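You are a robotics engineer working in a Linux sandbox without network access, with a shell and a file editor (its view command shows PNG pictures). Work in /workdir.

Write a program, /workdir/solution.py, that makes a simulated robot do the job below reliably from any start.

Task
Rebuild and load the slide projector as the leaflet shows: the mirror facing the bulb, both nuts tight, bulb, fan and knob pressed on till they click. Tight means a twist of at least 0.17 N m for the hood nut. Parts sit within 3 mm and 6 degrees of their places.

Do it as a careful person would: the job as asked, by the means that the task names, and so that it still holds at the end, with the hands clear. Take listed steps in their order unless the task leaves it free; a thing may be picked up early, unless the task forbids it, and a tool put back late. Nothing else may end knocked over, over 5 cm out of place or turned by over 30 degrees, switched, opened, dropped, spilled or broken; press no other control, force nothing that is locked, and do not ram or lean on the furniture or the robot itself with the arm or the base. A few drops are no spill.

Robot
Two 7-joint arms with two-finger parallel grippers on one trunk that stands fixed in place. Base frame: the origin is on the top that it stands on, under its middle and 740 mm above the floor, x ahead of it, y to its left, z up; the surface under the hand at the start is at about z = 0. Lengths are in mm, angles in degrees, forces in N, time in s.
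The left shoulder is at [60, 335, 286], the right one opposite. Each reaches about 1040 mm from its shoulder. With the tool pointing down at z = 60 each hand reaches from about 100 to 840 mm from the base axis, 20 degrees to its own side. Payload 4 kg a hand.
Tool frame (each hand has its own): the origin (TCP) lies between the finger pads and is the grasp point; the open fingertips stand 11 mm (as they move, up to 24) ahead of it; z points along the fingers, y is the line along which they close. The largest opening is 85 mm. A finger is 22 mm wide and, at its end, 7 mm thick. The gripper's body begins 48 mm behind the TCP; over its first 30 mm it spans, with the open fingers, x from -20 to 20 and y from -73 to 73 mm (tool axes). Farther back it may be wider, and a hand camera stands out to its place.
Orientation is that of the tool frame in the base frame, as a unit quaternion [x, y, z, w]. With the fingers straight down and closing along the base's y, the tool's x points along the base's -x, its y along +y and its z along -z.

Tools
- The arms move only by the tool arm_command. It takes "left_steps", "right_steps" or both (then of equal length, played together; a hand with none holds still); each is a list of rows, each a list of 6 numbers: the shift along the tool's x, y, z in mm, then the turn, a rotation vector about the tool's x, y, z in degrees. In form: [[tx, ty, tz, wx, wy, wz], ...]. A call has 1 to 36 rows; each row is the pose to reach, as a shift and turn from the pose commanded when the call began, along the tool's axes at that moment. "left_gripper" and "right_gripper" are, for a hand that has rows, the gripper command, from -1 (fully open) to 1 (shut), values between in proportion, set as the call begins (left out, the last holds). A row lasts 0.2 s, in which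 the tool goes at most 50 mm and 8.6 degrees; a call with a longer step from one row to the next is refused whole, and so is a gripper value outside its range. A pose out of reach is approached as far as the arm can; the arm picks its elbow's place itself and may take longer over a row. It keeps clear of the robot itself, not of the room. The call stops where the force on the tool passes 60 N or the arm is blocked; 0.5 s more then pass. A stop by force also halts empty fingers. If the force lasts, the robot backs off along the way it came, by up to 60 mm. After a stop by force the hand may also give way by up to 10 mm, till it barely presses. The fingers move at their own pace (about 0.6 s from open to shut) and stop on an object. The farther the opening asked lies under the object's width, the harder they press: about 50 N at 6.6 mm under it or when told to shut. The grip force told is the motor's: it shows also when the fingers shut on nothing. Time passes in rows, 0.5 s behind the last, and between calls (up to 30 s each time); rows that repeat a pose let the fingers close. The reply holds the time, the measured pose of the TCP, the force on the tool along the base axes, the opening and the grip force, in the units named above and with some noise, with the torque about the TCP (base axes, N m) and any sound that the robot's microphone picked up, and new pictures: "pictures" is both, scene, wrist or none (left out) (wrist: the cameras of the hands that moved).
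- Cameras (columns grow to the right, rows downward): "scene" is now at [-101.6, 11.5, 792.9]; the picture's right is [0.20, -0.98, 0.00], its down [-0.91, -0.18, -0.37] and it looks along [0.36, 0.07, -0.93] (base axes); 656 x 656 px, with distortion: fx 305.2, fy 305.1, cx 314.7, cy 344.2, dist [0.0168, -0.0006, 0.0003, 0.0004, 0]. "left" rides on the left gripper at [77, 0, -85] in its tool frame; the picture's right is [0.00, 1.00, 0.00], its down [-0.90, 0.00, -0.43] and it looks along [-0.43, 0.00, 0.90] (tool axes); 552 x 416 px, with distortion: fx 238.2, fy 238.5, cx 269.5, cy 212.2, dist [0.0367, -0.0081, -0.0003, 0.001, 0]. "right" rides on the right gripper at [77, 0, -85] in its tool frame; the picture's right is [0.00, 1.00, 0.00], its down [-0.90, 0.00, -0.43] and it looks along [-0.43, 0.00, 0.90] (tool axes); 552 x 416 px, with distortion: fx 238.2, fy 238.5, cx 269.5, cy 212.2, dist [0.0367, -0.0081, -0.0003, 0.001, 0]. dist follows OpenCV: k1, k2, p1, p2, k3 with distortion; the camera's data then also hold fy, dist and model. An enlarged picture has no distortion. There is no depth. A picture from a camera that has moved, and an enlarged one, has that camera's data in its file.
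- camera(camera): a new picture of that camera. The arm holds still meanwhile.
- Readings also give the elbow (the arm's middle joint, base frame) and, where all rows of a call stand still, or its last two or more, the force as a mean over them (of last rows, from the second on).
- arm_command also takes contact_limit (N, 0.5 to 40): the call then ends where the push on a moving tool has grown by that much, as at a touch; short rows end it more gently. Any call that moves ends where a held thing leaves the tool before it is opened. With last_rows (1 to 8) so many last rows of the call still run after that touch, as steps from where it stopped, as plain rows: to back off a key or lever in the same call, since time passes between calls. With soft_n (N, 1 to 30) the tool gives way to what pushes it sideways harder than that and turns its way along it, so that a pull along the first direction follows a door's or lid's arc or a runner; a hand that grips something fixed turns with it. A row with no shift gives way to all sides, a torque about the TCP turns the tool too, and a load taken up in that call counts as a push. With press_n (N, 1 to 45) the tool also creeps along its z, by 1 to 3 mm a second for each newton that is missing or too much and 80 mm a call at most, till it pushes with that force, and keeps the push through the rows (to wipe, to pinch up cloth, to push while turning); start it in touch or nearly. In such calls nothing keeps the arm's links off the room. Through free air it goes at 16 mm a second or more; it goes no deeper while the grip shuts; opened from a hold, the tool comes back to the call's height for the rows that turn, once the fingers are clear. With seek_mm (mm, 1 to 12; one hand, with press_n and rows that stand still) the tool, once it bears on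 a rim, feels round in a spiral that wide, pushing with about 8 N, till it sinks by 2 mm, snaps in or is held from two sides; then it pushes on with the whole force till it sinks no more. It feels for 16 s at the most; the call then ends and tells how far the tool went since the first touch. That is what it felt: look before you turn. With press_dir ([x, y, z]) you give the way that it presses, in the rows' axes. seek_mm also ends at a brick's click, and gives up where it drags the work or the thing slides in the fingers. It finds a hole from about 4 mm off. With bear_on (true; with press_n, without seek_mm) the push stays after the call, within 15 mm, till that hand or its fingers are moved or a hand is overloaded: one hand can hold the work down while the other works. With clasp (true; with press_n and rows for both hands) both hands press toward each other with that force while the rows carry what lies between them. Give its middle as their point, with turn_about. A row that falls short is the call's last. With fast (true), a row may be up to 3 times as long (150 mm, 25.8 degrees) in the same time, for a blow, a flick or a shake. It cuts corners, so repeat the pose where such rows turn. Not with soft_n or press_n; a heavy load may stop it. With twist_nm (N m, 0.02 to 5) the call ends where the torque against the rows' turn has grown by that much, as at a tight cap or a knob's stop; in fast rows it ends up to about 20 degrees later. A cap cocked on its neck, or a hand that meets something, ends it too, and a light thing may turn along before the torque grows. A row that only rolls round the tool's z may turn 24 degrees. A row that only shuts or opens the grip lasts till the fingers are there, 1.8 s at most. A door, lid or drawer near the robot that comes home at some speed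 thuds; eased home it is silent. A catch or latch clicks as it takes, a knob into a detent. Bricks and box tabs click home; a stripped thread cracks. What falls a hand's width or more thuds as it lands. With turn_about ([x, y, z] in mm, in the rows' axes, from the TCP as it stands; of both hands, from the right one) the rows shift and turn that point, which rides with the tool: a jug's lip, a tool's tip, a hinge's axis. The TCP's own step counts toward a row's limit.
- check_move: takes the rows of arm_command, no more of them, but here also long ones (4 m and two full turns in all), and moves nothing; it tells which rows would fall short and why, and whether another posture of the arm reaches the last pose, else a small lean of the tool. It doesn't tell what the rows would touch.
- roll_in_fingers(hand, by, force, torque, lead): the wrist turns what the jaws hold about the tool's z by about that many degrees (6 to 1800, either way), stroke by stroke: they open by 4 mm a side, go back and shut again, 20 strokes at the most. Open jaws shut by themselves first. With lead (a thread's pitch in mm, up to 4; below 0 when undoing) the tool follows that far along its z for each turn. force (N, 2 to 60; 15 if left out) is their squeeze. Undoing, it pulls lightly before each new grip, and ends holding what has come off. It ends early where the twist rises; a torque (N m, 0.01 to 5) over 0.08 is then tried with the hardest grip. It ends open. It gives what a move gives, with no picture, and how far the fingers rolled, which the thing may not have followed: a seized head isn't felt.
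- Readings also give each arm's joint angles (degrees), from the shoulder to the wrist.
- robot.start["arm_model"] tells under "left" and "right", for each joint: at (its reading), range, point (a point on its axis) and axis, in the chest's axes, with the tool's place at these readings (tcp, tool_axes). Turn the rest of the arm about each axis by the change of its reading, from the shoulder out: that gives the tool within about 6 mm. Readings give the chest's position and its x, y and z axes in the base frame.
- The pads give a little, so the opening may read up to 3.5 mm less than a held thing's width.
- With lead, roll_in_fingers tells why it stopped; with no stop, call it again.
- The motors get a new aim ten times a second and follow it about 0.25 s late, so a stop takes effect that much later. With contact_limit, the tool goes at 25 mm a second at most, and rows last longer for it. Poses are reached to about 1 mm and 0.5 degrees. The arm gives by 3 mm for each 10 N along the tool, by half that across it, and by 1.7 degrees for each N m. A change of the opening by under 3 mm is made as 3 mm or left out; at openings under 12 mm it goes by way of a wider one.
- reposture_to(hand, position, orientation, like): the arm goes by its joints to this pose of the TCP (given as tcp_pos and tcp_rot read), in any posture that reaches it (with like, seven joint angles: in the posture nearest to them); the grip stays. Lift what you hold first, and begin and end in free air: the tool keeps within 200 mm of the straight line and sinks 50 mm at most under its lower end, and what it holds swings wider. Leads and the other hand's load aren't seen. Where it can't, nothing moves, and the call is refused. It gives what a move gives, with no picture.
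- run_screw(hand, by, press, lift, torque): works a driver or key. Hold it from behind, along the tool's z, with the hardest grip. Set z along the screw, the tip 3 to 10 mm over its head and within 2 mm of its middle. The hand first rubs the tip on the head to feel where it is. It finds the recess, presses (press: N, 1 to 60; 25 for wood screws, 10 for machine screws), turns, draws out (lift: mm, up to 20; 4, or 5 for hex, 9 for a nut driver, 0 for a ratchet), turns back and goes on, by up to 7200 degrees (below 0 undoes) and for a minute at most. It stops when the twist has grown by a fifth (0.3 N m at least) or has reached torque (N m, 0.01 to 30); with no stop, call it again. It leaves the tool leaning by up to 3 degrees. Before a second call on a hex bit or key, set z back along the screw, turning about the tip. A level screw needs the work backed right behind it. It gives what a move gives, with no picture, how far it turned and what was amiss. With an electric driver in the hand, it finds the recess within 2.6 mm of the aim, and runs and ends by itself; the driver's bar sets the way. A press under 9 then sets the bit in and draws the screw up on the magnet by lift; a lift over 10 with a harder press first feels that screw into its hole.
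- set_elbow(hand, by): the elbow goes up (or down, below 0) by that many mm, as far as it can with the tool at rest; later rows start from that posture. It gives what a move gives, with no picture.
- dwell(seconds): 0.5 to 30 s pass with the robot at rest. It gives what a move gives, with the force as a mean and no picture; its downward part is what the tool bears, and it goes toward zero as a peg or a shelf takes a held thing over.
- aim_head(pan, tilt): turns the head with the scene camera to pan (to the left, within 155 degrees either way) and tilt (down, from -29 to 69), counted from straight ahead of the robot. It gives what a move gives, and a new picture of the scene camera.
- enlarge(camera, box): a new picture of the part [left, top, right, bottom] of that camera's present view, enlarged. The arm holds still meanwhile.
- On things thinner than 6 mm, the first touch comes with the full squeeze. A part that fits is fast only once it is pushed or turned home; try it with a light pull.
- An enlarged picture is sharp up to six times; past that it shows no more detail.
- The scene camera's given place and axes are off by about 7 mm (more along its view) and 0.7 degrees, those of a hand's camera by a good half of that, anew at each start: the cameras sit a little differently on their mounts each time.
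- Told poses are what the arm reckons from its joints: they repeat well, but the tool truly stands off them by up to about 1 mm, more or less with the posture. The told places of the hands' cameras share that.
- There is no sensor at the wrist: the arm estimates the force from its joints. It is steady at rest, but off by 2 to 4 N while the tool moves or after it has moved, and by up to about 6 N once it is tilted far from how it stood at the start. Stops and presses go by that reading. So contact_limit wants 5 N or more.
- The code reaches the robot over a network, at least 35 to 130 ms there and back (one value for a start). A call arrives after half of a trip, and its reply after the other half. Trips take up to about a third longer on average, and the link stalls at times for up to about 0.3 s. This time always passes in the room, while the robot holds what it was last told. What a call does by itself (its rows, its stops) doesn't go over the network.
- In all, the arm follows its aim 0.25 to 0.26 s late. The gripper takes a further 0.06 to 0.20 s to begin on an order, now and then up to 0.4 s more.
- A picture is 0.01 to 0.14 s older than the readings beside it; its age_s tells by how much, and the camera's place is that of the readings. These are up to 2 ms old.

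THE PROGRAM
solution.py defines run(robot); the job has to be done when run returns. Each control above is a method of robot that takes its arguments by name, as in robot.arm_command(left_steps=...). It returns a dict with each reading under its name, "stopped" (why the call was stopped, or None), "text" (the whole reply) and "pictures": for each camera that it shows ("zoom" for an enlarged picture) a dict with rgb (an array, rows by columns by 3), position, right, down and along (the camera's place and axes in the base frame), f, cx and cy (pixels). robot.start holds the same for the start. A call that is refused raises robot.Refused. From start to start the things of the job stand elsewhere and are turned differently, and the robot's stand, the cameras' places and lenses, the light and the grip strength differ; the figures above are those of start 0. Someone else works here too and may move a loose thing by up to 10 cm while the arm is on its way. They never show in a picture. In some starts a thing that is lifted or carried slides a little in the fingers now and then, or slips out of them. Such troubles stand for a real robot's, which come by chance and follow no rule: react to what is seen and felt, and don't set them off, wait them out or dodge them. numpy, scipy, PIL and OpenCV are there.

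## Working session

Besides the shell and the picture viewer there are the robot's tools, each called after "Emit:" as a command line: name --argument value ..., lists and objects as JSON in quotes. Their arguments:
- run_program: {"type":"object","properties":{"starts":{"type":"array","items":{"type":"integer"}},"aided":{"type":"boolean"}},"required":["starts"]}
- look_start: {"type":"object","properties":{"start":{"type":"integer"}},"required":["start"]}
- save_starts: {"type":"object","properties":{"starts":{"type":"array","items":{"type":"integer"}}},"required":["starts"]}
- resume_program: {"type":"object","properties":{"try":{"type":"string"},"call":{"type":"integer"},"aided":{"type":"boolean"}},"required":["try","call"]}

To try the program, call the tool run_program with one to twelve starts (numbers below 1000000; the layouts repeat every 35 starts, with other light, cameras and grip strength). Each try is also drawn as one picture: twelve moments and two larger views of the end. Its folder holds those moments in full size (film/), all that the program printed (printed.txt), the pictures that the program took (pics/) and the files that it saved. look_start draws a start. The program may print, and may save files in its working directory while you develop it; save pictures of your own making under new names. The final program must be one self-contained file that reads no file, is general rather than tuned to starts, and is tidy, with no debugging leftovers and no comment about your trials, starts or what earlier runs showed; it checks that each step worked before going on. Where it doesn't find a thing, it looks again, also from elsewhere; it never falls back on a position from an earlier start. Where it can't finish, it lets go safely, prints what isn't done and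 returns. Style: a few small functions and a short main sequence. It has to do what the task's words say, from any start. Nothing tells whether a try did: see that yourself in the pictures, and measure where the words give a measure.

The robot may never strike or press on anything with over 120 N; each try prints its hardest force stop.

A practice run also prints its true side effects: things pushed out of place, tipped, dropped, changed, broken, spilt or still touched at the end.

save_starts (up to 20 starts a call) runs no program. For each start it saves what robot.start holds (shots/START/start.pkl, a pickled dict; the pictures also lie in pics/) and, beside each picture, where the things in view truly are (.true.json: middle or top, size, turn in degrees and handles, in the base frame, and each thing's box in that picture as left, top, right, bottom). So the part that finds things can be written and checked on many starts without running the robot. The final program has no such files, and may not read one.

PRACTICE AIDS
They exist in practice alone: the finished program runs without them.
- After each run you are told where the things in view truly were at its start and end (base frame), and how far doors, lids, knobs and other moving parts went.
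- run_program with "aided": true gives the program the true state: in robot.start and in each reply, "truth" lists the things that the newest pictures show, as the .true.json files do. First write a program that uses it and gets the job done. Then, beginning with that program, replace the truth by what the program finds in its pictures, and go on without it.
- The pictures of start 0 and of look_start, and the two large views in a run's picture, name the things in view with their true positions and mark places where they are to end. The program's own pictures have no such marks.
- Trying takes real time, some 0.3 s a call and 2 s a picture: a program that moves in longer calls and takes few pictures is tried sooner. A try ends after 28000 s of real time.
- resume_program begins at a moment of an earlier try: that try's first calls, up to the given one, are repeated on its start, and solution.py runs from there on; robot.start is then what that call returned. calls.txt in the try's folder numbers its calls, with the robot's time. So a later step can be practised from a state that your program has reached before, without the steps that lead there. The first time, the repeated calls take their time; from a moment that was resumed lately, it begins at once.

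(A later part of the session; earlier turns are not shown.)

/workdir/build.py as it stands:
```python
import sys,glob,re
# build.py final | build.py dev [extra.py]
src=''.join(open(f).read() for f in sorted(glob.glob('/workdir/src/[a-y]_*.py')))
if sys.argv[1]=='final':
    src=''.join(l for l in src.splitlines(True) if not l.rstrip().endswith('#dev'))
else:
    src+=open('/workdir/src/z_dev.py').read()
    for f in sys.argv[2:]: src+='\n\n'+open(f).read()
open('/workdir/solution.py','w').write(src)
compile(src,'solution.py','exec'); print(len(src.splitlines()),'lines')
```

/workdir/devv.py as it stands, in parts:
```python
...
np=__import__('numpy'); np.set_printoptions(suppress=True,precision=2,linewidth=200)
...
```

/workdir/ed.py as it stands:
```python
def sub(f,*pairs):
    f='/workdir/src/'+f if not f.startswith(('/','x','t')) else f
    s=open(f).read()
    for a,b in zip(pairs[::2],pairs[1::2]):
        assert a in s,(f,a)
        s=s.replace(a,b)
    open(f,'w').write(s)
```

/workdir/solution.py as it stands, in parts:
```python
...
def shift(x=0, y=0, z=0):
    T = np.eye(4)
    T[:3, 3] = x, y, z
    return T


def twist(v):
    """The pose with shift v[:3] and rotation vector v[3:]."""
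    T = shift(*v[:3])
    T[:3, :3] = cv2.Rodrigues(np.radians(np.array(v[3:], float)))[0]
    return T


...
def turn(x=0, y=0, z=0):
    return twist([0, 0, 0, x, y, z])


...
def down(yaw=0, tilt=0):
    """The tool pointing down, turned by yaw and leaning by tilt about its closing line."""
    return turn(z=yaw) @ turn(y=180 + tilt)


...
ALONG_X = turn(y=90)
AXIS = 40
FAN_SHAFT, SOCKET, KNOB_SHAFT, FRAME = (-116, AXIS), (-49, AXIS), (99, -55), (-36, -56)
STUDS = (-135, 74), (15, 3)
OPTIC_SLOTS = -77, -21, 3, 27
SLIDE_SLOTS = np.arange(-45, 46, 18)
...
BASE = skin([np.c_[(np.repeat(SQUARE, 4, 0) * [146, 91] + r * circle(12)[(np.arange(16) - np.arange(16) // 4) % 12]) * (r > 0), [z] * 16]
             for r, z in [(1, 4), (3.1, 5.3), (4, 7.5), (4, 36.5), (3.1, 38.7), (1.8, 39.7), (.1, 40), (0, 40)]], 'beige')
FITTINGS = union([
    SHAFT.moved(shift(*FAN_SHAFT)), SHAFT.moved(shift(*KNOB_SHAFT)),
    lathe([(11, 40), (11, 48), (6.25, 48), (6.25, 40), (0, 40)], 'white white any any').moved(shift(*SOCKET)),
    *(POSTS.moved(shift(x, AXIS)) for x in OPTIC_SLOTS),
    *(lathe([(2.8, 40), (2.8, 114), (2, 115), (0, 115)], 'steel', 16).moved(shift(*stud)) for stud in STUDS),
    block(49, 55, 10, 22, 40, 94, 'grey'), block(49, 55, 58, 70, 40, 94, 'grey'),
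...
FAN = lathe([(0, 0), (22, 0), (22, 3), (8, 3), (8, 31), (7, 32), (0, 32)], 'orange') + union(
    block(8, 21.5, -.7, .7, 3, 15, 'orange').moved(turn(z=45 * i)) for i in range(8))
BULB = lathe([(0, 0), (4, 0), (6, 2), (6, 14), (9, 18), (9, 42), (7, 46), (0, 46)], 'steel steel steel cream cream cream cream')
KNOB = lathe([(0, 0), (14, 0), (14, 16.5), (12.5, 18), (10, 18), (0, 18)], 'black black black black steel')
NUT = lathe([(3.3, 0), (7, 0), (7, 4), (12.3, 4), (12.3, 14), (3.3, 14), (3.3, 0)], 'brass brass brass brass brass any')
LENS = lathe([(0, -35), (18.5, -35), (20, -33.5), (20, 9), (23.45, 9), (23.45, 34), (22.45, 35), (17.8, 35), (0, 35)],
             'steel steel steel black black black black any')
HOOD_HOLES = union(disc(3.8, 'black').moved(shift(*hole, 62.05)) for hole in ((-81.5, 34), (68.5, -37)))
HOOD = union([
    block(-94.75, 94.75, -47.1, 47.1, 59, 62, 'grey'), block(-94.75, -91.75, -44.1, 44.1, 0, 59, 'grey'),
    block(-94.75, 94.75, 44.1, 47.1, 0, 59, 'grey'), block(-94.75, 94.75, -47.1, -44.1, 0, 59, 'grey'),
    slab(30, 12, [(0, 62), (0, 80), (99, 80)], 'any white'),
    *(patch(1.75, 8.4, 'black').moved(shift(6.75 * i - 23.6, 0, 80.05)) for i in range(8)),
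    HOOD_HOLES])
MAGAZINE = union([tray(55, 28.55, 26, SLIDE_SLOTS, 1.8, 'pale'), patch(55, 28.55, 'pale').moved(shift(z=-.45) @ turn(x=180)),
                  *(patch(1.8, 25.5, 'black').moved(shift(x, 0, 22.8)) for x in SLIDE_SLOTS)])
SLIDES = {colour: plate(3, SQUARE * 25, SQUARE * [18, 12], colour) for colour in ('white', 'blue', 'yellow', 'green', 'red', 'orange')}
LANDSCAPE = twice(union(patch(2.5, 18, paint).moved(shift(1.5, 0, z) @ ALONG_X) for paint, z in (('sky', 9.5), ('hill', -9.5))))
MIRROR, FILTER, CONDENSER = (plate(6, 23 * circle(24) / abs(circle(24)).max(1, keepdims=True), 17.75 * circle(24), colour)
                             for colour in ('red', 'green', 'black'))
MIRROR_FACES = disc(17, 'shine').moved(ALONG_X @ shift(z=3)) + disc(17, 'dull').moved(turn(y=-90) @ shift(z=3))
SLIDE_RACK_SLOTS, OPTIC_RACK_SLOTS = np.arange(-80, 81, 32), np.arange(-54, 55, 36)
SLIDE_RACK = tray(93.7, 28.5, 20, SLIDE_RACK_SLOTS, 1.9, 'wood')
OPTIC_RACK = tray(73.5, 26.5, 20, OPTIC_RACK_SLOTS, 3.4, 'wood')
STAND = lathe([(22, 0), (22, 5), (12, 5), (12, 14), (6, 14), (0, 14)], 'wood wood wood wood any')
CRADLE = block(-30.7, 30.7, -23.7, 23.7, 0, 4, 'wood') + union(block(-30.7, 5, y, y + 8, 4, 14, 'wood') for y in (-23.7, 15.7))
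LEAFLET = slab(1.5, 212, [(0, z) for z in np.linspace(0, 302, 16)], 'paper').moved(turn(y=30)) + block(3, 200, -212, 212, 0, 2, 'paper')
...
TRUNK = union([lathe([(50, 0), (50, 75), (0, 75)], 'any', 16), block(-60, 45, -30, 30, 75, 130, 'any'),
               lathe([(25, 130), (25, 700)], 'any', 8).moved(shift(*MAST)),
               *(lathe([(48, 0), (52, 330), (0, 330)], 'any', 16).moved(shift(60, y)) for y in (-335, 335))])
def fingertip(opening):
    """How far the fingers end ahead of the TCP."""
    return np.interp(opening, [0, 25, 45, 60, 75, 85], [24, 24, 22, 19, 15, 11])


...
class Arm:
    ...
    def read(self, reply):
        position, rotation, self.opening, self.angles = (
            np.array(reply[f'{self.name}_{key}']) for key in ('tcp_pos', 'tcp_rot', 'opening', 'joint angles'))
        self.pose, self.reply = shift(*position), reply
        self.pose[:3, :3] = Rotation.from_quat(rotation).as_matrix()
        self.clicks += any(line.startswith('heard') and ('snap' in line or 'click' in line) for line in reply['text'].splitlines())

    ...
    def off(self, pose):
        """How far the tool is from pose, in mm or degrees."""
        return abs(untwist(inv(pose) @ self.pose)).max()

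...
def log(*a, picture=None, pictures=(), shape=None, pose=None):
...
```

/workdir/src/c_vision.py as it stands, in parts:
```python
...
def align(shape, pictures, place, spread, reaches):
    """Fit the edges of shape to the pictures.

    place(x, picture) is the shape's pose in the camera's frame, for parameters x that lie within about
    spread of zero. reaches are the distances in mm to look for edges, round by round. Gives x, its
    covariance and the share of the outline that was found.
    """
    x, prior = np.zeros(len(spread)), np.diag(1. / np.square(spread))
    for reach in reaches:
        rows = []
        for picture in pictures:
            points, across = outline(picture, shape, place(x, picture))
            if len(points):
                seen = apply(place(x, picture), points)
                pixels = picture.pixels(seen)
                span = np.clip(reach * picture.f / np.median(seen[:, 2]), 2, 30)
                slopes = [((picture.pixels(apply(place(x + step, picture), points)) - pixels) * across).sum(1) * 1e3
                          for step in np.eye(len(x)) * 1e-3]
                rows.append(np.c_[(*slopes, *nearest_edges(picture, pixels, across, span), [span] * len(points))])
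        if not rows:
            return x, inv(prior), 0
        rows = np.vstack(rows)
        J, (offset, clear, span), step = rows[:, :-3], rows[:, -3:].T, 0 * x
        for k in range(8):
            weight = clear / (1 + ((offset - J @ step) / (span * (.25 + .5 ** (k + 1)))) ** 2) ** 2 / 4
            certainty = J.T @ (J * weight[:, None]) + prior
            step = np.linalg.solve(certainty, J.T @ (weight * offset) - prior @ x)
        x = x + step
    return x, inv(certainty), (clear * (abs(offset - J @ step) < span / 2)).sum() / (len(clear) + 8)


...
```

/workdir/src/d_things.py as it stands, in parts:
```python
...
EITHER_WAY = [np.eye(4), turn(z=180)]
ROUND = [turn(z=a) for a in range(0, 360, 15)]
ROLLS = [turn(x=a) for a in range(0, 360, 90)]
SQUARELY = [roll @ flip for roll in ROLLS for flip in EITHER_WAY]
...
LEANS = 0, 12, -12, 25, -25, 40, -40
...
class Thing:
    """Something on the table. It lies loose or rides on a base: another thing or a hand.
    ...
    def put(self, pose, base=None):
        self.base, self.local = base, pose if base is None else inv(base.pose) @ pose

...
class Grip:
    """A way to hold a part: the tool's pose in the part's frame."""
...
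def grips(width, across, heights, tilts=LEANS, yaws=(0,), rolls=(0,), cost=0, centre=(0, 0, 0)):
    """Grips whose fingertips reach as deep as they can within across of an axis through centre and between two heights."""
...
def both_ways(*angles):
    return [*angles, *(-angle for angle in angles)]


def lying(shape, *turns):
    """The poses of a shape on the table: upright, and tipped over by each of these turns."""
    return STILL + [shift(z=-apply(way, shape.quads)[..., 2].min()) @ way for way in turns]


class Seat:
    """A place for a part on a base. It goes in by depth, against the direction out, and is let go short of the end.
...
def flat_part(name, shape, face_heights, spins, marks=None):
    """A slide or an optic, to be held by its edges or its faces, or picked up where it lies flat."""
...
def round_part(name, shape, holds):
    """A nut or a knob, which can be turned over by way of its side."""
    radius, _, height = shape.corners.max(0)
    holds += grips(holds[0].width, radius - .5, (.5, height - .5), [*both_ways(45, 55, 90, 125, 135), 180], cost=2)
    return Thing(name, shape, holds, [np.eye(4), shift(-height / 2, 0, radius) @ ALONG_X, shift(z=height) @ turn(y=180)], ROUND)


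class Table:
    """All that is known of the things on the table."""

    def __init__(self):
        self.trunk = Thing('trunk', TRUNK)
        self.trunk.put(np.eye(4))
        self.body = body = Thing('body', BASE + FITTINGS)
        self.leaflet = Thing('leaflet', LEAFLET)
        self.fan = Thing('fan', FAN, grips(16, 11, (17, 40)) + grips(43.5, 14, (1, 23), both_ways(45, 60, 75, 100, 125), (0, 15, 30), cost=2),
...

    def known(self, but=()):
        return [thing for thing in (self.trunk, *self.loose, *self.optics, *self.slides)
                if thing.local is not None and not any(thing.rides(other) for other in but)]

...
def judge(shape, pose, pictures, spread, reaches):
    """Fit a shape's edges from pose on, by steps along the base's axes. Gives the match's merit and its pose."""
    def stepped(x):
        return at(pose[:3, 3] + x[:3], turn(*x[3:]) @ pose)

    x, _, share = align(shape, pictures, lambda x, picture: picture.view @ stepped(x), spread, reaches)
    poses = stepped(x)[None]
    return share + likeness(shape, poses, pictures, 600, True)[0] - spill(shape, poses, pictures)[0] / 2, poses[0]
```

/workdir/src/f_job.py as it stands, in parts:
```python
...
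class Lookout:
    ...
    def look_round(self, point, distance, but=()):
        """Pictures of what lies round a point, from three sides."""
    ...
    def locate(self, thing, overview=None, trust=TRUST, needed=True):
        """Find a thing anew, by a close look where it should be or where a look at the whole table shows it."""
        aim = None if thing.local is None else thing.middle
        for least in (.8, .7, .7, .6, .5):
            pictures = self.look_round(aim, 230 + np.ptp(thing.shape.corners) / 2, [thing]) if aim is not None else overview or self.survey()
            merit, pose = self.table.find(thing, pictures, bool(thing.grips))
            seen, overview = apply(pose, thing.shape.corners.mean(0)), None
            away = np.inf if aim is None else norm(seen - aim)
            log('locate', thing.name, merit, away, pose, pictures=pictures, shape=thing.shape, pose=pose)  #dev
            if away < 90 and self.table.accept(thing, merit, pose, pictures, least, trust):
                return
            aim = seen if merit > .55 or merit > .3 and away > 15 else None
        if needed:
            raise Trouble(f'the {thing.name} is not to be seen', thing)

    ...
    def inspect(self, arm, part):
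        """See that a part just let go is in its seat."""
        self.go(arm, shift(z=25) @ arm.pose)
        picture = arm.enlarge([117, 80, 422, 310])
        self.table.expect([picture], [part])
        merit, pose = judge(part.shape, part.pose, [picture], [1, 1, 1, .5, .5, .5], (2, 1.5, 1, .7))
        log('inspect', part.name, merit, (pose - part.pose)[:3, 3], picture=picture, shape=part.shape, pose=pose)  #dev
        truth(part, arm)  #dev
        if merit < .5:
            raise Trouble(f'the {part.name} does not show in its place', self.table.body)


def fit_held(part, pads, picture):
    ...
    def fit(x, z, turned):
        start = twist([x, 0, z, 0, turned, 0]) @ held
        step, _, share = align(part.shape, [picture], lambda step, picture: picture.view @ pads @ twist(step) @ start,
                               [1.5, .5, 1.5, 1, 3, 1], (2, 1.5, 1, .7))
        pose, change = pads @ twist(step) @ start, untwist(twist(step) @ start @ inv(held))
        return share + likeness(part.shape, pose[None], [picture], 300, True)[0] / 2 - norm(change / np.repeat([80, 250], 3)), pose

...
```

Emit:
resume_program --try "028_start12" --call 382

```text
start 12: the program ran to its end; ended at 1919 s after 244 calls; force stops 0; side effects: none; picture: runs/029_start12/film.png
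truly, at the start (base frame, mm): projector body middle [380.0, 75.0, 58.0], turned -99.0 degrees; red-framed mirror middle [181.0, 340.0, 29.0], turned -113.0 degrees; condenser lens middle [210.0, 406.0, 29.0], turned -113.0 degrees; green heat filter middle [195.0, 373.0, 29.0], turned -113.0 degrees; condenser lens middle [167.0, 307.0, 29.0], turned -113.0 degrees; lamp hood middle [383.0, 497.0, 40.0], turned -171.0 degrees; projection lens middle [189.0, 64.0, 23.0], turned -156.0 degrees; slide magazine middle [363.0, -234.0, 13.0], turned -103.0 degrees; white photo slide middle [264.0, -233.0, 31.0], turned -90.0 degrees; blue photo slide middle [264.0, -137.0, 31.0], turned -90.0 degrees; yellow photo slide middle [263.0, -297.0, 31.0], turned -90.0 degrees; green photo slide middle [264.0, -169.0, 31.0], turned -90.0 degrees; red photo slide middle [263.0, -265.0, 31.0], turned -90.0 degrees; orange photo slide middle [264.0, -201.0, 31.0], turned -90.0 degrees; projector bulb middle [474.0, 367.0, 9.0], turned 30.0 degrees; orange fan middle [226.0, 530.0, 16.0], turned -131.0 degrees
truly, at the end (base frame, mm): projector body middle [381.0, 74.0, 58.0], turned -99.0 degrees; red-framed mirror middle [433.0, 143.0, 63.0], turned -99.0 degrees; condenser lens middle [416.0, 40.0, 63.0], turned -99.0 degrees; green heat filter middle [420.0, 64.0, 63.0], turned -99.0 degrees; condenser lens middle [424.0, 88.0, 63.0], turned -99.0 degrees; lamp hood middle [429.0, 119.0, 80.0], turned -99.0 degrees; projection lens middle [404.0, -32.0, 64.0], turned -99.0 degrees; slide magazine middle [331.0, 118.0, 53.0], turned -99.0 degrees; white photo slide middle [337.0, 163.0, 69.0], turned -99.0 degrees; blue photo slide middle [335.0, 145.0, 69.0], turned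 -99.0 degrees; yellow photo slide middle [333.0, 127.0, 69.0], turned -99.0 degrees; green photo slide middle [330.0, 109.0, 69.0], turned -99.0 degrees; red photo slide middle [327.0, 92.0, 69.0], turned -99.0 degrees; orange photo slide middle [324.0, 74.0, 69.0], turned -99.0 degrees; projector bulb middle [428.0, 115.0, 63.0], turned -46.0 degrees; orange fan middle [438.0, 181.0, 60.0], turned 81.0 degrees
```

```bash
cd /workdir; ./lg 029_start12 | head -60; cat runs/029_start12/printed.txt
```

```text
locate magazine 1.24 53.70 [305.4 76.4 74.2 129.7 124.8 -0. ] [1]
match magazine 1.24 [305.4 76.4 74.2 129.7 124.8 -0. ] 
marks magazine [0.] 
plan magazine inf inf left 0 0 
drag magazine left [ 309.3 68.5 98.7 -155.9 90. 0. ] [-45. 0. 0. 0. 0. 0.] 
locate magazine 0.96 77.24 [258.1 80.9 27.5 -72.6 -61.3 62.6] [2]
match magazine 0.96 [258.1 80.9 27.5 -72.6 -61.3 62.6] 
marks magazine [0.] 
plan magazine 35.51 9.22 left 25 ('', array([ 550., -260., 55., 69., 69., -69.])) 
refit magazine 0.52 [0.25 0.1 0.14] [-0.02 -0.04 0.16] [3]
held magazine 0.55 [-0.05 0.36 -0.82 0.83 0.19 -0.47] [4]
held magazine 0.54 [ 0.03 -0. -0.15 -0.13 0.14 -0.01] [5]
gap magazine 0.21 [-0.21 0.43 -0.12] False 
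locate magazine 0.94 15.90 [ 550.7 -286.5 55. -68.9 69.6 68.9] [6]
match magazine 0.94 [ 550.7 -286.5 55. -68.9 69.6 68.9] 
marks magazine [0.] 
plan magazine 30.98 6.72 left 21 ('', array([190., 100., 55., 47., 81., -47.])) 
refit magazine 0.75 [-0.09 0.24 -0.07] [-0.01 -0.02 0.54] [7]
held magazine 0.96 [ 0.05 0.06 -0.18 -0.09 -0.06 0.02] [8]
held magazine 0.94 [ 0.03 0.01 -0.07 -0.03 -0.03 -0.08] [9]
gap magazine 0.11 [-0.11 -0.57 0.21] False 
locate magazine 0.91 1.18 [190.1 99.4 53.9 46.5 81. -46.3] [10]
match magazine 0.91 [190.1 99.4 53.9 46.5 81. -46.3] 
marks magazine [0.] 
plan magazine 16.96 4.56 left 5 ('', array([ 550., -260., 0., 0., 0., 0.])) 
refit magazine 0.74 [ 1.04 -0.47 1.5 ] [-0.13 -0.02 -1.88] [11]
held magazine 1.05 [-0.39 -0.2 1.04 -1.05 0.14 -0.63] [12]
held magazine 1.07 [ 0.02 -0.12 0.02 -0.24 -0.07 -0.14] [13]
gap magazine 0.46 [ 0.48 -0.8 0.46] False 
locate magazine 1.37 1.72 [ 551. -261.4 0. 0. 0. -0.4] [14]
match magazine 1.37 [ 551. -261.4 0. 0. 0. -0.4] 
marks magazine [0.] 
plan magazine 4.15 0.05 right 0 0 
refit magazine 1.45 [-0.66 0.4 0.41] [-0.01 0.01 -0.04] [15]
held magazine 1.12 [ 0.28 -0.37 -0.23 0.07 -0.03 0.1 ] [16]
there body 0.52 [ 1.03 0.23 -0.41 -0.15] 
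pin body 0.61 [-0.05 0.23 -0.01 0.06] [17]
held magazine 1.17 [ 0.01 -0. -0.01 -0.01 -0.03 0.09] [18]
there body 0.59 [ 0.32 -0.05 0.13 -0.06] 
pin body 0.67 [-0.07 -0.08 0.02 0.06] [19]
gap magazine 0.93 [-0.68 -2.57 0.93] False 
inspect magazine 1.03 [-0.83 0.48 0.07] [20]
==== checkpoint magazine call 498 cpu 64.23 
plan white slide 2.44 0.60 left 0 0 
refit slide rack 1.29 [ 0.68 -1.3 0.01] [-0.04 -0. 0.26] [21]
held white slide 1.26 [-0.08 0.07 -0.1 0.17 -0.66 -0.12] [22]
there body 0.56 [-1.03 -1.17 -0.19 0.14] 
pin magazine 0.71 [-0.01 0.45 0.28 0.47] [23]
held white slide 1.21 [-0.09 0.06 0.09 0.04 0.06 -0.04] [24]
there body 0.57 [-0.06 1.02 -0.41 0.23] 
pin magazine 0.67 [-0.02 0.42 0.24 0.29] [25]
gap white slide 0.39 [ 0.33 -3.24 0.39] False 
inspect white slide 0.80 [-0.11 -0.57 -0.21] [26]
==== checkpoint white_slide call 519 cpu 70.69 
plan blue slide 2.44 0.83 right 0 0 
refit slide rack 1.09 [-0.85 0.72 0.39] [ 0.02 -0. -0.34] [27]
held blue slide 1.11 [ 0.61 -0.24 -0.23 0.18 -1.53 0.12] [28]
there body 0.55 [ 0.94 -1.32 0.45 -0.33] 
pin magazine 0.67 [ 0.1 0.45 -0.11 0.14] [29]
held blue slide 1.04 [-0.32 0.02 0.08 0.03 0.6 0.13] [30]
```

View /workdir/runs/029_start12/film.png

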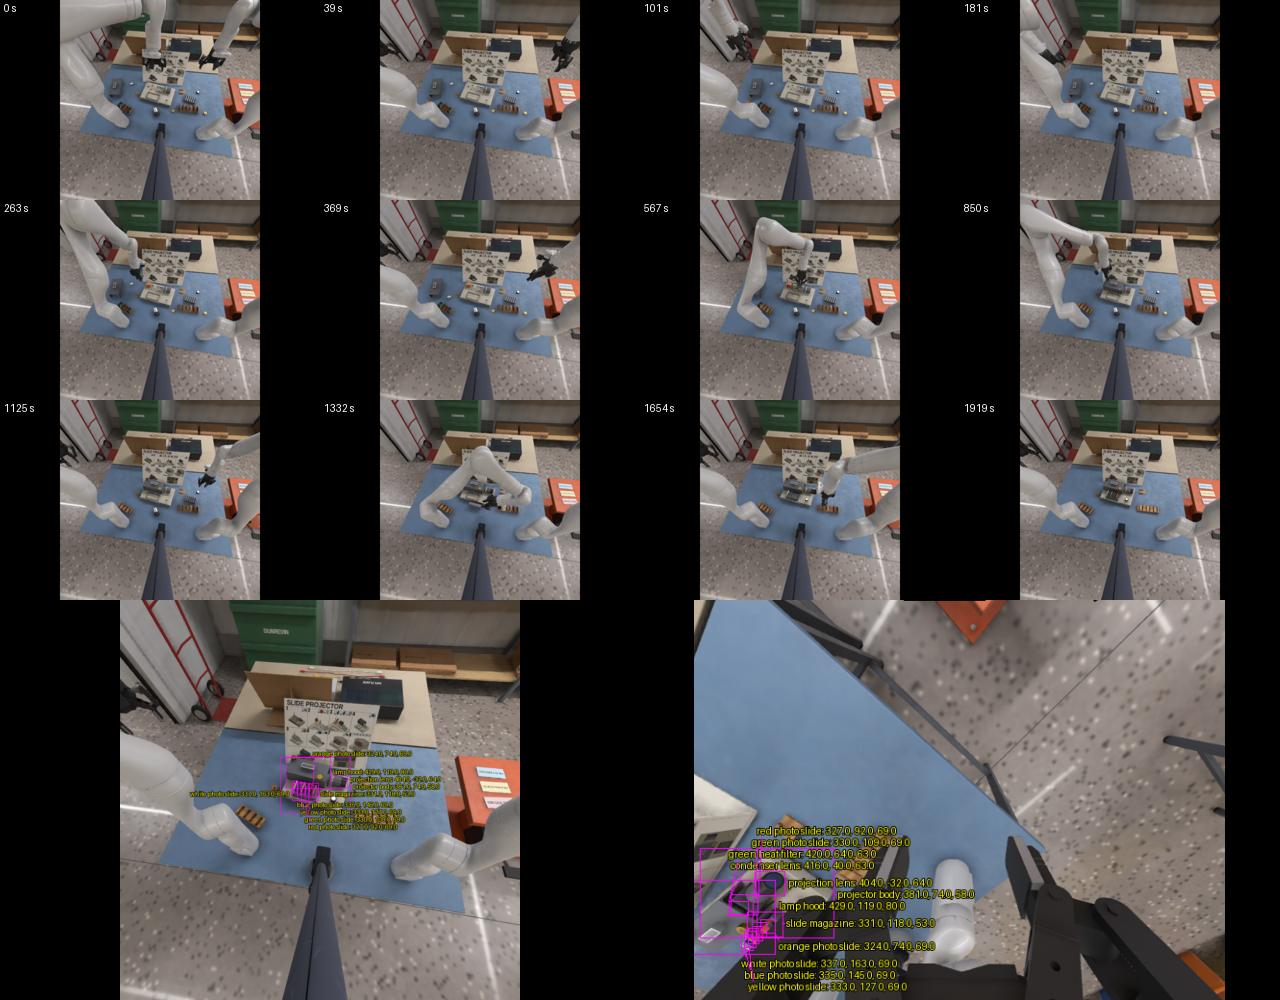

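```bash
cd /workdir; cat t12.py | head -40; (OMP_NUM_THREADS=1 python3 t12.py 0 1 2 3 4 5 > tmp/t12a.txt 2>&1 & OMP_NUM_THREADS=1 python3 t12.py 6 7 8 9 10 11 > tmp/t12b.txt 2>&1; wait); cat tmp/t12a.txt tmp/t12b.txt | cut -c1-330 | head -40
```

```text
from devv import *
exec(open('src/f_job.py').read())
R=[]
HOOKS['plan']=lambda n,tot,first,arm,grip,seat: R.append(f'{n[:6]}:{tot:.1f}{arm[0]}{grip}'+('*' if seat else ''))
class Rob: start={f'{h}_{k}':v for h in('left','right') for k,v in dict(tcp_pos=[0,0,0],tcp_rot=[0,0,0,1],force=[0,0,0],opening=85).items()}|{'text':'','left_joint angles':[0]*7,'right_joint angles':[0]*7}
def layout(s):
    b=Fitter(Rob); t=b.table; by={x.name:x for x in (*t.loose,*t.optics,*t.slides)}
    for n,(ba,l) in pickle.load(open(f'tmp/lay{s}.pkl','rb')).items(): by[n].base,by[n].local=by.get(ba),l
    t.leaflet.put(pickle.load(open(f'tmp/layout{s}.pkl','rb'))['leaflet'][1])
    t.low,t.high=np.array([-50,-550]),np.array([730,690])
    for a in b.arms: a.pose=a.rest
    m=t.optics[0]
    if m.pose[1,0]>0: m.local=m.local@turn(z=180)
    return b,t
def route(b,part):
    t=b.table; seat=t.seats[part]
    try:
        for _ in range(5):
            arm,grip,s,s0,s1=b.plan(part); part.put(s.pose(),s.base)
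            if s is seat: break
    except (Trouble,TypeError): pass
    part.put(seat.pose(),seat.base)
if __name__=='__main__':
  for s in map(int,sys.argv[1:]):
    b,t=layout(s); R.clear(); t0=time.process_time()
    relief=Relief(union(x.shape.moved(x.pose) for x in (t.trunk,t.body,t.leaflet)))
    nv=[sum(bool(b.views(arm,apply(t.body.pose,[0,0,50]),d,[tu],[ti,-ti,ti+15,ti-15],relief)) for tu,d,ti in ((-100, 400, 10), (-100, 250, -10), (0, 330, 25), (0, 250, 0), (100, 250, 10), (100, 400, -10))) for arm in b.arms]
    for part,seat in t.seats.items():
        route(b,part)
        try:
            top=part.shape.corners[:,2].max()
            if seat.finish=='twist': b.easiest(part, part.pose, grips(24.5, 11, (4.5, 30), [0], range(0, 360, 15)))
            else: b.easiest(part,part.pose,grips(0, 5, (top, top + 22), (0, 15, -15, 90, -90), range(0, 360, 30)))
        except Trouble: R.append('NOPRESS')
    print(s,nv,*R,round(time.process_time()-t0),flush=True)
0 [6, 6] fan:6.4l6 bulb:10.9l8 mirror:3.9r2 rear c:3.8l16 heat f:4.2l16 front :6.7l11 hood:0.6l1 rear n:1.7r2 front :5.6l2 knob:4.3l4 lens:5.9l4 magazi:4.5r0 white :2.4l0 blue s:2.4l0 yellow:2.8l0 green :2.5l0 red sl:2.5l0 orange:2.5l0 19
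1 [6, 6] fan:0.5l0 bulb:26.4r4* bulb:9.5r8 mirror:1.7r0 rear c:1.7r0 heat f:3.8l16 front :6.2l16 hood:0.6l1 rear n:1.8r2 front :1.5r1 knob:1.9r0 lens:2.3r13 magazi:4.3l0 white :2.8l0 blue s:2.2r0 yellow:3.5l0 green :2.3l0 red sl:2.3l0 orange:2.3l0 20
2 [6, 6] fan:0.7r0 bulb:15.3r11* bulb:9.1r7 mirror:3.2r2 rear c:1.8r0 heat f:6.6r16 front :11.0l13 hood:0.3l1 rear n:1.6r2 front :3.7r2 knob:3.7l2 lens:2.4r13 magazi:9.6l0 white :3.2r9 blue s:2.3l0 yellow:6.1r2 green :2.3l0 red sl:5.8l1 orange:2.4l0 21
3 [6, 6] fan:1.0r0 bulb:13.0l4* bulb:7.4r8 mirror:2.6l4 rear c:3.4l2 heat f:3.7l16 front :5.7l14 hood:3.4l5 rear n:1.6r1 front :3.4r2 knob:1.5r0 lens:2.3r4 magazi:4.3r0 white :2.2l0 blue s:2.2l0 yellow:3.7l0 green :2.2l0 red sl:2.9l0 orange:2.3l0 21
4 [6, 6] fan:3.9r2 bulb:13.6r11* bulb:7.5l8 mirror:2.9r2 rear c:3.1l2 heat f:3.6l16 front :6.1l16 hood:2.5l5 rear n:1.5l1 front :1.5l1 knob:2.2r0 lens:2.7r4 magazi:4.2l0 white :3.3l0 blue s:2.2l0 yellow:4.8l0 green :2.3l0 red sl:4.3l0 orange:2.3l0 22
5 [6, 6] fan:5.4r4 bulb:11.5l0 mirror:3.8l8 rear c:2.7l2 heat f:3.6l16 front :6.9l16 hood:2.1l5 rear n:1.4l1 front :1.5r2 knob:1.6r0 lens:3.0r4 magazi:4.4l0 white :4.7l1 blue s:2.3l0 yellow:10.8l9 green :2.4l0 red sl:7.0l0 orange:3.1l0 24
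6 [6, 6] fan:1.3l2 bulb:15.6r11* bulb:10.0l7 mirror:1.8r0 rear c:1.9r0 heat f:3.3r14 front :7.7r14 hood:2.8l4 rear n:1.8l2 front :1.6r0 knob:6.1l2 lens:3.8r13 magazi:2.0r0 white :3.2r9 blue s:2.4l0 yellow:5.8r11 green :2.6l0 red sl:5.8r11 orange:3.4l0 20
7 [6, 6] fan:0.8l0 bulb:12.8l0 mirror:2.5l4 rear c:2.3l0 heat f:2.8l14 front :5.3l14 hood:0.5l1 rear n:1.7l1 front :1.5r2 knob:1.8r0 lens:2.0l4 magazi:4.4r0 white :3.3l9 blue s:2.2r0 yellow:6.4l2 green :2.2r0 red sl:3.2l0 orange:2.4r0 20
8 [6, 4] fan:1.4l0 bulb:11.7l0 mirror:5.6l37 rear c:5.2l18 heat f:5.6l18 front :7.8l18 hood:0.8l1 rear n:1.5l1 front :1.5l1 knob:2.7r2 lens:2.1r13 magazi:4.3r0 white :2.4l7 blue s:2.1r0 yellow:3.7l0 green :2.2r0 red sl:2.5l0 orange:2.5l0 19
9 [6, 6] fan:6.5r4 bulb:16.6l12* bulb:8.7r7 mirror:2.3r0 rear c:3.6l16 heat f:3.6l16 front :4.5r7 hood:0.6l0 rear n:1.6r0 front :3.3l1 knob:1.5r0 lens:4.1r13 magazi:2.2r0 white :2.3l0 blue s:2.3l0 yellow:2.3l0 green :2.3l0 red sl:2.3l0 orange:2.3l0 19
10 [6, 6] fan:0.7l0 bulb:15.9r11* bulb:9.8r0 mirror:3.2l4 rear c:2.7l0 heat f:3.7l16 front :7.1l16 hood:1.3l1 rear n:1.6l0 front :1.6l1 knob:1.5r0 lens:2.0r13 magazi:9.3r4* magazi:1.7r0 white :2.9l0 blue s:4.3l2 yellow:3.1l0 green :3.6l2 red sl:2.3l0 orange:3.5l0 25
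11 [6, 6] fan:1.0l2 bulb:17.2r11* bulb:12.0l9 mirror:4.6r2 rear c:3.1r1 heat f:3.6l16 front :6.2l16 hood:2.3l4 rear n:2.9l2 front :2.4l2 knob:1.5r0 lens:2.3r4 magazi:4.8r0 white :2.1r7 blue s:2.3l0 yellow:2.8r0 green :2.3l0 red sl:3.0r0 orange:2.3l0 29
```

```bash
cd /workdir; python3 build.py final; grep -n "log(\|truth\|#dev\|open(\|pickle" solution.py | head; python3 -m pyflakes solution.py 2>&1 | head; awk 'length>140' solution.py | wc -l; awk '{ if (length>m) m=length } END {print m}' solution.py
python3 - <<'EOF'
import re,ast
s=open('/workdir/solution.py').read()
t=ast.parse(s)
names=[n.name for n in ast.walk(t) if isinstance(n,(ast.FunctionDef,ast.ClassDef))]
names+=[x.id for n in t.body if isinstance(n,ast.Assign) for tg in n.targets for x in ast.walk(tg) if isinstance(x,ast.Name)]
for n in names:
    if len(re.findall(r'\b'+n+r'\b',s))<2: print('unused',n)
# unused locals
for f in ast.walk(t):
    if isinstance(f,ast.FunctionDef):
        st={x.id for x in ast.walk(f) if isinstance(x,ast.Name) and isinstance(x.ctx,ast.Store)}
        ld={x.id for x in ast.walk(f) if isinstance(x,ast.Name) and isinstance(x.ctx,ast.Load)}
        ar={a.arg for a in f.args.args}
        u=(st|ar)-ld-{'_','self'}
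        if u: print(f.name,u)
print(max((f.end_lineno-f.lineno,f.name) for f in ast.walk(t) if isinstance(f,ast.FunctionDef)))
EOF
```

```text
1530 lines
337:    return np.log(rgb + 6) @ np.float32([[1 / 3, 1, -.5], [1 / 3, 0, 1], [1 / 3, -1, -.5]])
python3.13: No module named pyflakes
9
151
unused __add__
inspect {'pose'}
(44, '__init__')
```

```bash
cd /workdir; awk 'length>140 {print FILENAME": "FNR": "$0}' src/[a-y]_*.py | grep -v '#dev'; cat ed.py
```

```text
src/d_things.py: 139:         self.fan = Thing('fan', FAN, grips(16, 11, (17, 40)) + grips(43.5, 14, (1, 23), both_ways(45, 60, 75, 100, 125), (0, 15, 30), cost=2),
src/d_things.py: 141:         self.bulb = Thing('bulb', BULB, grips(18, 8.5, (20, 39), both_ways(45, 55, 65, 75, 90, 105, 120)) + grips(18, 11, (24, 50), LEANS[:5], cost=1)
src/d_things.py: 150:                           + [grip for y in (45.6, -45.6) for grip in grips(3, 14, (-20, 22), both_ways(130, 168), (0, 180), cost=6, centre=(0, y, 0))],
src/d_things.py: 157:         self.magazine = Thing('magazine', MAGAZINE, grips(57.1, 11, (17.5, 40)) + grips(57.1, 14, (2, 24), both_ways(45, 55, 125, 135, 168), cost=4)
src/d_things.py: 166:         self.loose = [body, self.leaflet, self.hood, *self.racks, self.magazine, Thing('cradle', CRADLE), Thing('stand', STAND, spins=ROUND),
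src/d_things.py: 334:     x, _, share = align(shape, pictures, lambda x, picture: picture.view @ pose @ twist([*x[:3], 0, 0, x[3]]), [1.5, 1.5, 1, .4], (2, 1.3, .8))
src/f_job.py: 57:         arm = max(choices, key=lambda arm: sum(strain < 6 for strain, _ in choices[arm]) + len(choices[arm]) / 9 + 6 * (arm.off(arm.rest) > 20))
src/f_job.py: 109:             pictures = self.look_round(aim, 230 + np.ptp(thing.shape.corners) / 2, [thing]) if aim is not None else overview or self.survey()
src/f_job.py: 196:         x, _, share = align(shape, pictures, lambda x, picture: inv(picture.tool @ eye @ twist(x[:6])) @ pose @ twist([*x[6:9], 0, 0, x[9]]),
def sub(f,*pairs):
    f='/workdir/src/'+f if not f.startswith(('/','x','t')) else f
    s=open(f).read()
    for a,b in zip(pairs[::2],pairs[1::2]):
        assert a in s,(f,a)
        s=s.replace(a,b)
    open(f,'w').write(s)
```

```bash
cd /workdir; cp -r src tmp/src_before_tidy; python3 - <<'EOF'
from ed import sub
s=open('/workdir/src/d_things.py').read()
a=s.index("class Table:"); b=s.index("    def known(self, but=()):")
new='''FAN_GRIPS = grips(16, 11, (17, 40)) + grips(43.5, 14, (1, 23), both_ways(45, 60, 75, 100, 125), (0, 15, 30), cost=2)
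BULB_GRIPS = [*grips(18, 8.5, (20, 39), both_ways(45, 55, 65, 75, 90, 105, 120)),
              *grips(18, 11, (24, 50), LEANS[:5], cost=1),
              *(Grip(shift(z=23) @ turn(x=roll) @ down() @ shift(z=4 - fingertip(46)), 46, 6) for roll in (90, -90))]
HOOD_GRIPS = [*grips(24, 11, (64.5, 90), [*LEANS, 50, -50], (0, 180)),
              *grips(60, 14, (64.5, 90), both_ways(45, 55, 75), (90, -90), cost=6),
              *grips(3, 14, (-20, 22), both_ways(130, 168), (0, 180), cost=6, centre=(0, 45.6, 0)),
              *grips(3, 14, (-20, 22), both_ways(130, 168), (0, 180), cost=6, centre=(0, -45.6, 0))]
LENS_GRIPS = grips(46.9, 10, (12, 34), both_ways(35, 50, 65, 78, 90, 102, 115, 130, 145))
MAGAZINE_GRIPS = [*grips(57.1, 11, (17.5, 40)),
                  *grips(57.1, 14, (2, 24), both_ways(45, 55, 125, 135, 168), cost=4),
                  *grips(26, 14, (0, 30), both_ways(12, 45, 55), rolls=(90, -90), cost=4, centre=(0, 0, 13))]
HOOD_RESTS = lying(HOOD, turn(x=90), turn(x=-90), turn(y=-90), turn(x=180), turn(x=153), turn(x=-153))


class Table:
    """All that is known of the things on the table."""

    def __init__(self):
        self.trunk = Thing('trunk', TRUNK)
        self.trunk.put(np.eye(4))
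        self.body = Thing('body', BASE + FITTINGS)
        self.leaflet = Thing('leaflet', LEAFLET)
        self.fan = Thing('fan', FAN, FAN_GRIPS, lying(FAN, turn(y=20), turn(y=40), turn(y=128.5)), ROUND[::3])
        self.bulb = Thing('bulb', BULB, BULB_GRIPS, [shift(-23, 0, 9) @ ALONG_X], ROUND, pace=12)
        self.mirror = flat_part('mirror', MIRROR, (11.5, 17), ROLLS, MIRROR_FACES)
        self.optics = [self.mirror] + [
            flat_part(name, shape, (11.5, 17), SQUARELY)
            for name, shape in (('rear condenser', CONDENSER), ('heat filter', FILTER), ('front condenser', CONDENSER))]
        self.hood = Thing('hood', HOOD, HOOD_GRIPS, HOOD_RESTS, twins=EITHER_WAY, marks=HOOD_HOLES)
        self.nuts = [round_part(name, NUT, grips(24.5, 11, (4, 30))) for name in ('rear nut', 'front nut')]
        self.knob = round_part('knob', KNOB, grips(28, 11, (3, 30)))
        self.lens = Thing('lens', LENS, LENS_GRIPS, [shift(z=22.9) @ turn(y=85.3)], ROUND, pace=12)
        self.magazine = Thing('magazine', MAGAZINE, MAGAZINE_GRIPS, lying(MAGAZINE, turn(x=90), ALONG_X, turn(x=180)), EITHER_WAY)
        self.slides = [flat_part(f'{colour} slide', shape, [19.5], EITHER_WAY, LANDSCAPE) for colour, shape in SLIDES.items()]
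        self.racks = {Thing('slide rack', SLIDE_RACK, spins=EITHER_WAY): (self.slides, SLIDE_RACK_SLOTS, 31),
                      Thing('optics rack', OPTIC_RACK, spins=EITHER_WAY): (self.optics, OPTIC_RACK_SLOTS, 29)}
        for rack, (plates, slots, height) in self.racks.items():
            for plate in plates:
                plate.slots = [Seat(rack, shift(x, 0, height) @ flip, 14, force=8) for x in slots for flip in EITHER_WAY[:len(plate.rests)]]
        self.loose = [self.body, self.leaflet, self.hood, *self.racks, self.magazine, Thing('cradle', CRADLE),
                      Thing('stand', STAND, spins=ROUND), self.fan, self.lens, self.bulb, *self.nuts, self.knob]

    @cached_property
    def seats(self):
        """Where the leaflet puts each part."""
        body = self.body
        return {
            self.fan: Seat(body, shift(*FAN_SHAFT, 44), 11, finish='click'),
            self.bulb: Seat(body, shift(*SOCKET, 40), 8, finish='click'),
            **{plate: Seat(body, shift(x, AXIS, 63), 20, finish='push' if plate.shape is FILTER else None)
               for plate, x in zip(self.optics, OPTIC_SLOTS)},
            self.hood: Seat(body, shift(-53.5, AXIS, 40), 16),
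            **{nut: Seat(body, shift(*stud, 102), 13, short=6, finish='twist') for nut, stud in zip(self.nuts, STUDS)},
            self.knob: Seat(body, shift(*KNOB_SHAFT, 44), 11, finish='click'),
            self.lens: Seat(body, shift(100.2, AXIS, 65) @ ALONG_X, 44, out=(1, 0, 0), short=2.5, force=8),
            self.magazine: Seat(body, shift(*FRAME, 40), 8, short=5, force=8),
            **{slide: Seat(self.magazine, shift(x, 0, 29), 22) for slide, x in zip(self.slides, SLIDE_SLOTS)}}

'''
open('/workdir/src/d_things.py','w').write(s[:a]+new+s[b:])
sub('d_things.py',
"""    x, _, share = align(shape, pictures, lambda x, picture: picture.view @ pose @ twist([*x[:3], 0, 0, x[3]]), [1.5, 1.5, 1, .4], (2, 1.3, .8))
    return share, pose @ twist([*x[:3], 0, 0, x[3]])
""","""    def stepped(x):
        return pose @ twist([*x[:3], 0, 0, x[3]])

    x, share = align(shape, pictures, lambda x, picture: picture.view @ stepped(x), [1.5, 1.5, 1, .4], (2, 1.3, .8))
    return share, stepped(x)
""",
"x, _, share = align(","x, share = align(")
sub('c_vision.py',
"""Gives x, its
    covariance and the share of the outline that was found.""","""Gives x and
    the share of the outline that was found.""",
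"return x, inv(prior), 0","return x, 0",
"""            certainty = J.T @ (J * weight[:, None]) + prior
            step = np.linalg.solve(certainty, J.T @ (weight * offset) - prior @ x)""",
"""            step = np.linalg.solve(J.T @ (J * weight[:, None]) + prior, J.T @ (weight * offset) - prior @ x)""",
"return x, inv(certainty), (clear","return x, (clear")
sub('f_job.py',
"""        arm = max(choices, key=lambda arm: sum(strain < 6 for strain, _ in choices[arm]) + len(choices[arm]) / 9 + 6 * (arm.off(arm.rest) > 20))
""","""        arm = max(choices, key=lambda arm: sum(1 / 9 + (strain < 6) for strain, _ in choices[arm]) + 6 * (arm.off(arm.rest) > 20))
""",
"""        aim = None if thing.local is None else thing.middle
""","""        aim, distance = None if thing.local is None else thing.middle, 230 + np.ptp(thing.shape.corners) / 2
""",
"self.look_round(aim, 230 + np.ptp(thing.shape.corners) / 2, [thing])","self.look_round(aim, distance, [thing])",
"""        merit, pose = judge(part.shape, part.pose, [picture], [1, 1, 1, .5, .5, .5], (2, 1.5, 1, .7))
        log('inspect', part.name, merit, (pose - part.pose)[:3, 3], picture=picture, shape=part.shape, pose=pose)  #dev
""","""        merit, _ = judge(part.shape, part.pose, [picture], [1, 1, 1, .5, .5, .5], (2, 1.5, 1, .7))
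        log('inspect', part.name, merit, (_ - part.pose)[:3, 3], picture=picture, shape=part.shape, pose=_)  #dev
""",
"""        step, _, share = align(part.shape, [picture], lambda step, picture: picture.view @ pads @ twist(step) @ start,
                               [1.5""","""        step, share = align(part.shape, [picture], lambda step, picture: picture.view @ pads @ twist(step) @ start,
                            [1.5""",
"""        x, _, share = align(shape, pictures, lambda x, picture: inv(picture.tool @ eye @ twist(x[:6])) @ pose @ twist([*x[6:9], 0, 0, x[9]]),
                            [3""","""        x, share = align(shape, pictures, lambda x, picture: inv(picture.tool @ eye @ twist(x[:6])) @ pose @ twist([*x[6:9], 0, 0, x[9]]),
                         [3""")
EOF
grep -n "align(" src/*.py | cut -c1-120; python3 build.py final; awk 'length>140' solution.py | wc -l
(OMP_NUM_THREADS=1 python3 t12.py 0 1 2 > tmp/t12c.txt 2>&1 & OMP_NUM_THREADS=1 python3 t12.py 9 10 > tmp/t12d.txt 2>&1; wait); cat tmp/t12c.txt tmp/t12d.txt | cut -c1-330; cat t20.py | head -30
```

```text
src/c_vision.py:149:def align(shape, pictures, place, spread, reaches):
src/d_things.py:347:    x, share = align(shape, pictures, lambda x, picture: picture.view @ stepped(x), [1.5, 1.5, 1, .4
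src/d_things.py:356:    x, share = align(shape, pictures, lambda x, picture: picture.view @ stepped(x), spread, reaches)
src/f_job.py:180:        step, share = align(part.shape, [picture], lambda step, picture: picture.view @ pads @ twist(st
src/f_job.py:196:        x, share = align(shape, pictures, lambda x, picture: inv(picture.tool @ eye @ twist(x[:6])) @ p
1542 lines
0
0 [6, 6] fan:6.4l6 bulb:10.9l8 mirror:3.9r2 rear c:3.8l16 heat f:4.2l16 front :6.7l11 hood:0.6l1 rear n:1.7r2 front :5.6l2 knob:4.3l4 lens:5.9l4 magazi:4.5r0 white :2.4l0 blue s:2.4l0 yellow:2.8l0 green :2.5l0 red sl:2.5l0 orange:2.5l0 19
1 [6, 6] fan:0.5l0 bulb:26.4r4* bulb:9.5r8 mirror:1.7r0 rear c:1.7r0 heat f:3.8l16 front :6.2l16 hood:0.6l1 rear n:1.8r2 front :1.5r1 knob:1.9r0 lens:2.3r13 magazi:4.3l0 white :2.8l0 blue s:2.2r0 yellow:3.5l0 green :2.3l0 red sl:2.3l0 orange:2.3l0 19
2 [6, 6] fan:0.7r0 bulb:15.3r11* bulb:9.1r7 mirror:3.2r2 rear c:1.8r0 heat f:6.6r16 front :11.0l13 hood:0.3l1 rear n:1.6r2 front :3.7r2 knob:3.7l2 lens:2.4r13 magazi:9.6l0 white :3.2r9 blue s:2.3l0 yellow:6.1r2 green :2.3l0 red sl:5.8l1 orange:2.4l0 24
9 [6, 6] fan:6.5r4 bulb:16.6l12* bulb:8.7r7 mirror:2.3r0 rear c:3.6l16 heat f:3.6l16 front :4.5r7 hood:0.6l0 rear n:1.6r0 front :3.3l1 knob:1.5r0 lens:4.1r13 magazi:2.2r0 white :2.3l0 blue s:2.3l0 yellow:2.3l0 green :2.3l0 red sl:2.3l0 orange:2.3l0 18
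10 [6, 6] fan:0.7l0 bulb:15.9r11* bulb:9.8r0 mirror:3.2l4 rear c:2.7l0 heat f:3.7l16 front :7.1l16 hood:1.3l1 rear n:1.6l0 front :1.6l1 knob:1.5r0 lens:2.0r13 magazi:9.3r4* magazi:1.7r0 white :2.9l0 blue s:4.3l2 yellow:3.1l0 green :3.6l2 red sl:2.3l0 orange:3.5l0 24
# offline stock taking with the new code
from devv import *
exec(open('src/f_job.py').read())
R=[]
HOOKS['match']=lambda n,m,p: R.append((n,m,p))
KEY={'body':'slide projector','hood':'lamp hood','slide rack':'rack','optics rack':'rack','magazine':'slide magazine','fan':'fan','lens':'projection','bulb':'projector bulb','rear nut':'nut','front nut':'nut','knob':'knob','cradle':'cradle','stand':'stand','leaflet':'leaflet'}
for s in map(int,sys.argv[1:]):
    arms,P,tr=load(s); W=Table(); R.clear(); t0=time.process_time()
    S=[p for p in P if p.name=='survey']; W.measure_mat(S); m,pose=W.find(W.body,S); W.body.put(pose)
    for h,A in arms.items():
        B=[p for p in P if p.name=='body' and p.arm is A]
        sh,A.eye,pose=max((fit_camera(W.body.pose@f,B) for f in EITHER_WAY),key=lambda f:f[0]); W.body.put(pose)
    W.take_stock(S,W.loose[1:])
    out=[]
    for n,mm,p in R:
        th=[x for x in W.loose if x.name==n][0]; mid=apply(p,(th.shape.corners.min(0)+th.shape.corners.max(0))/2)
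        c=[norm(mid[:2]-t['centre'][:2]) for t in tr if KEY[n] in t['name'] and 'centre' in t]
        out.append(f'{n[:7]}:{mm:.2f}/{min(c) if c else -1:.0f}')
    out.append(str(untwist(W.leaflet.pose).round()))
    print(s,len(S),W.low,W.high,f'body {m:.2f} {sh:.2f}',*out,f'{time.process_time()-t0:.0f}s',flush=True)
    pickle.dump({x.name:(getattr(x.base,'name',None),x.local) for x in (*W.loose,*W.optics,*W.slides)},open(f'tmp/lay{s}.pkl','wb'))
```

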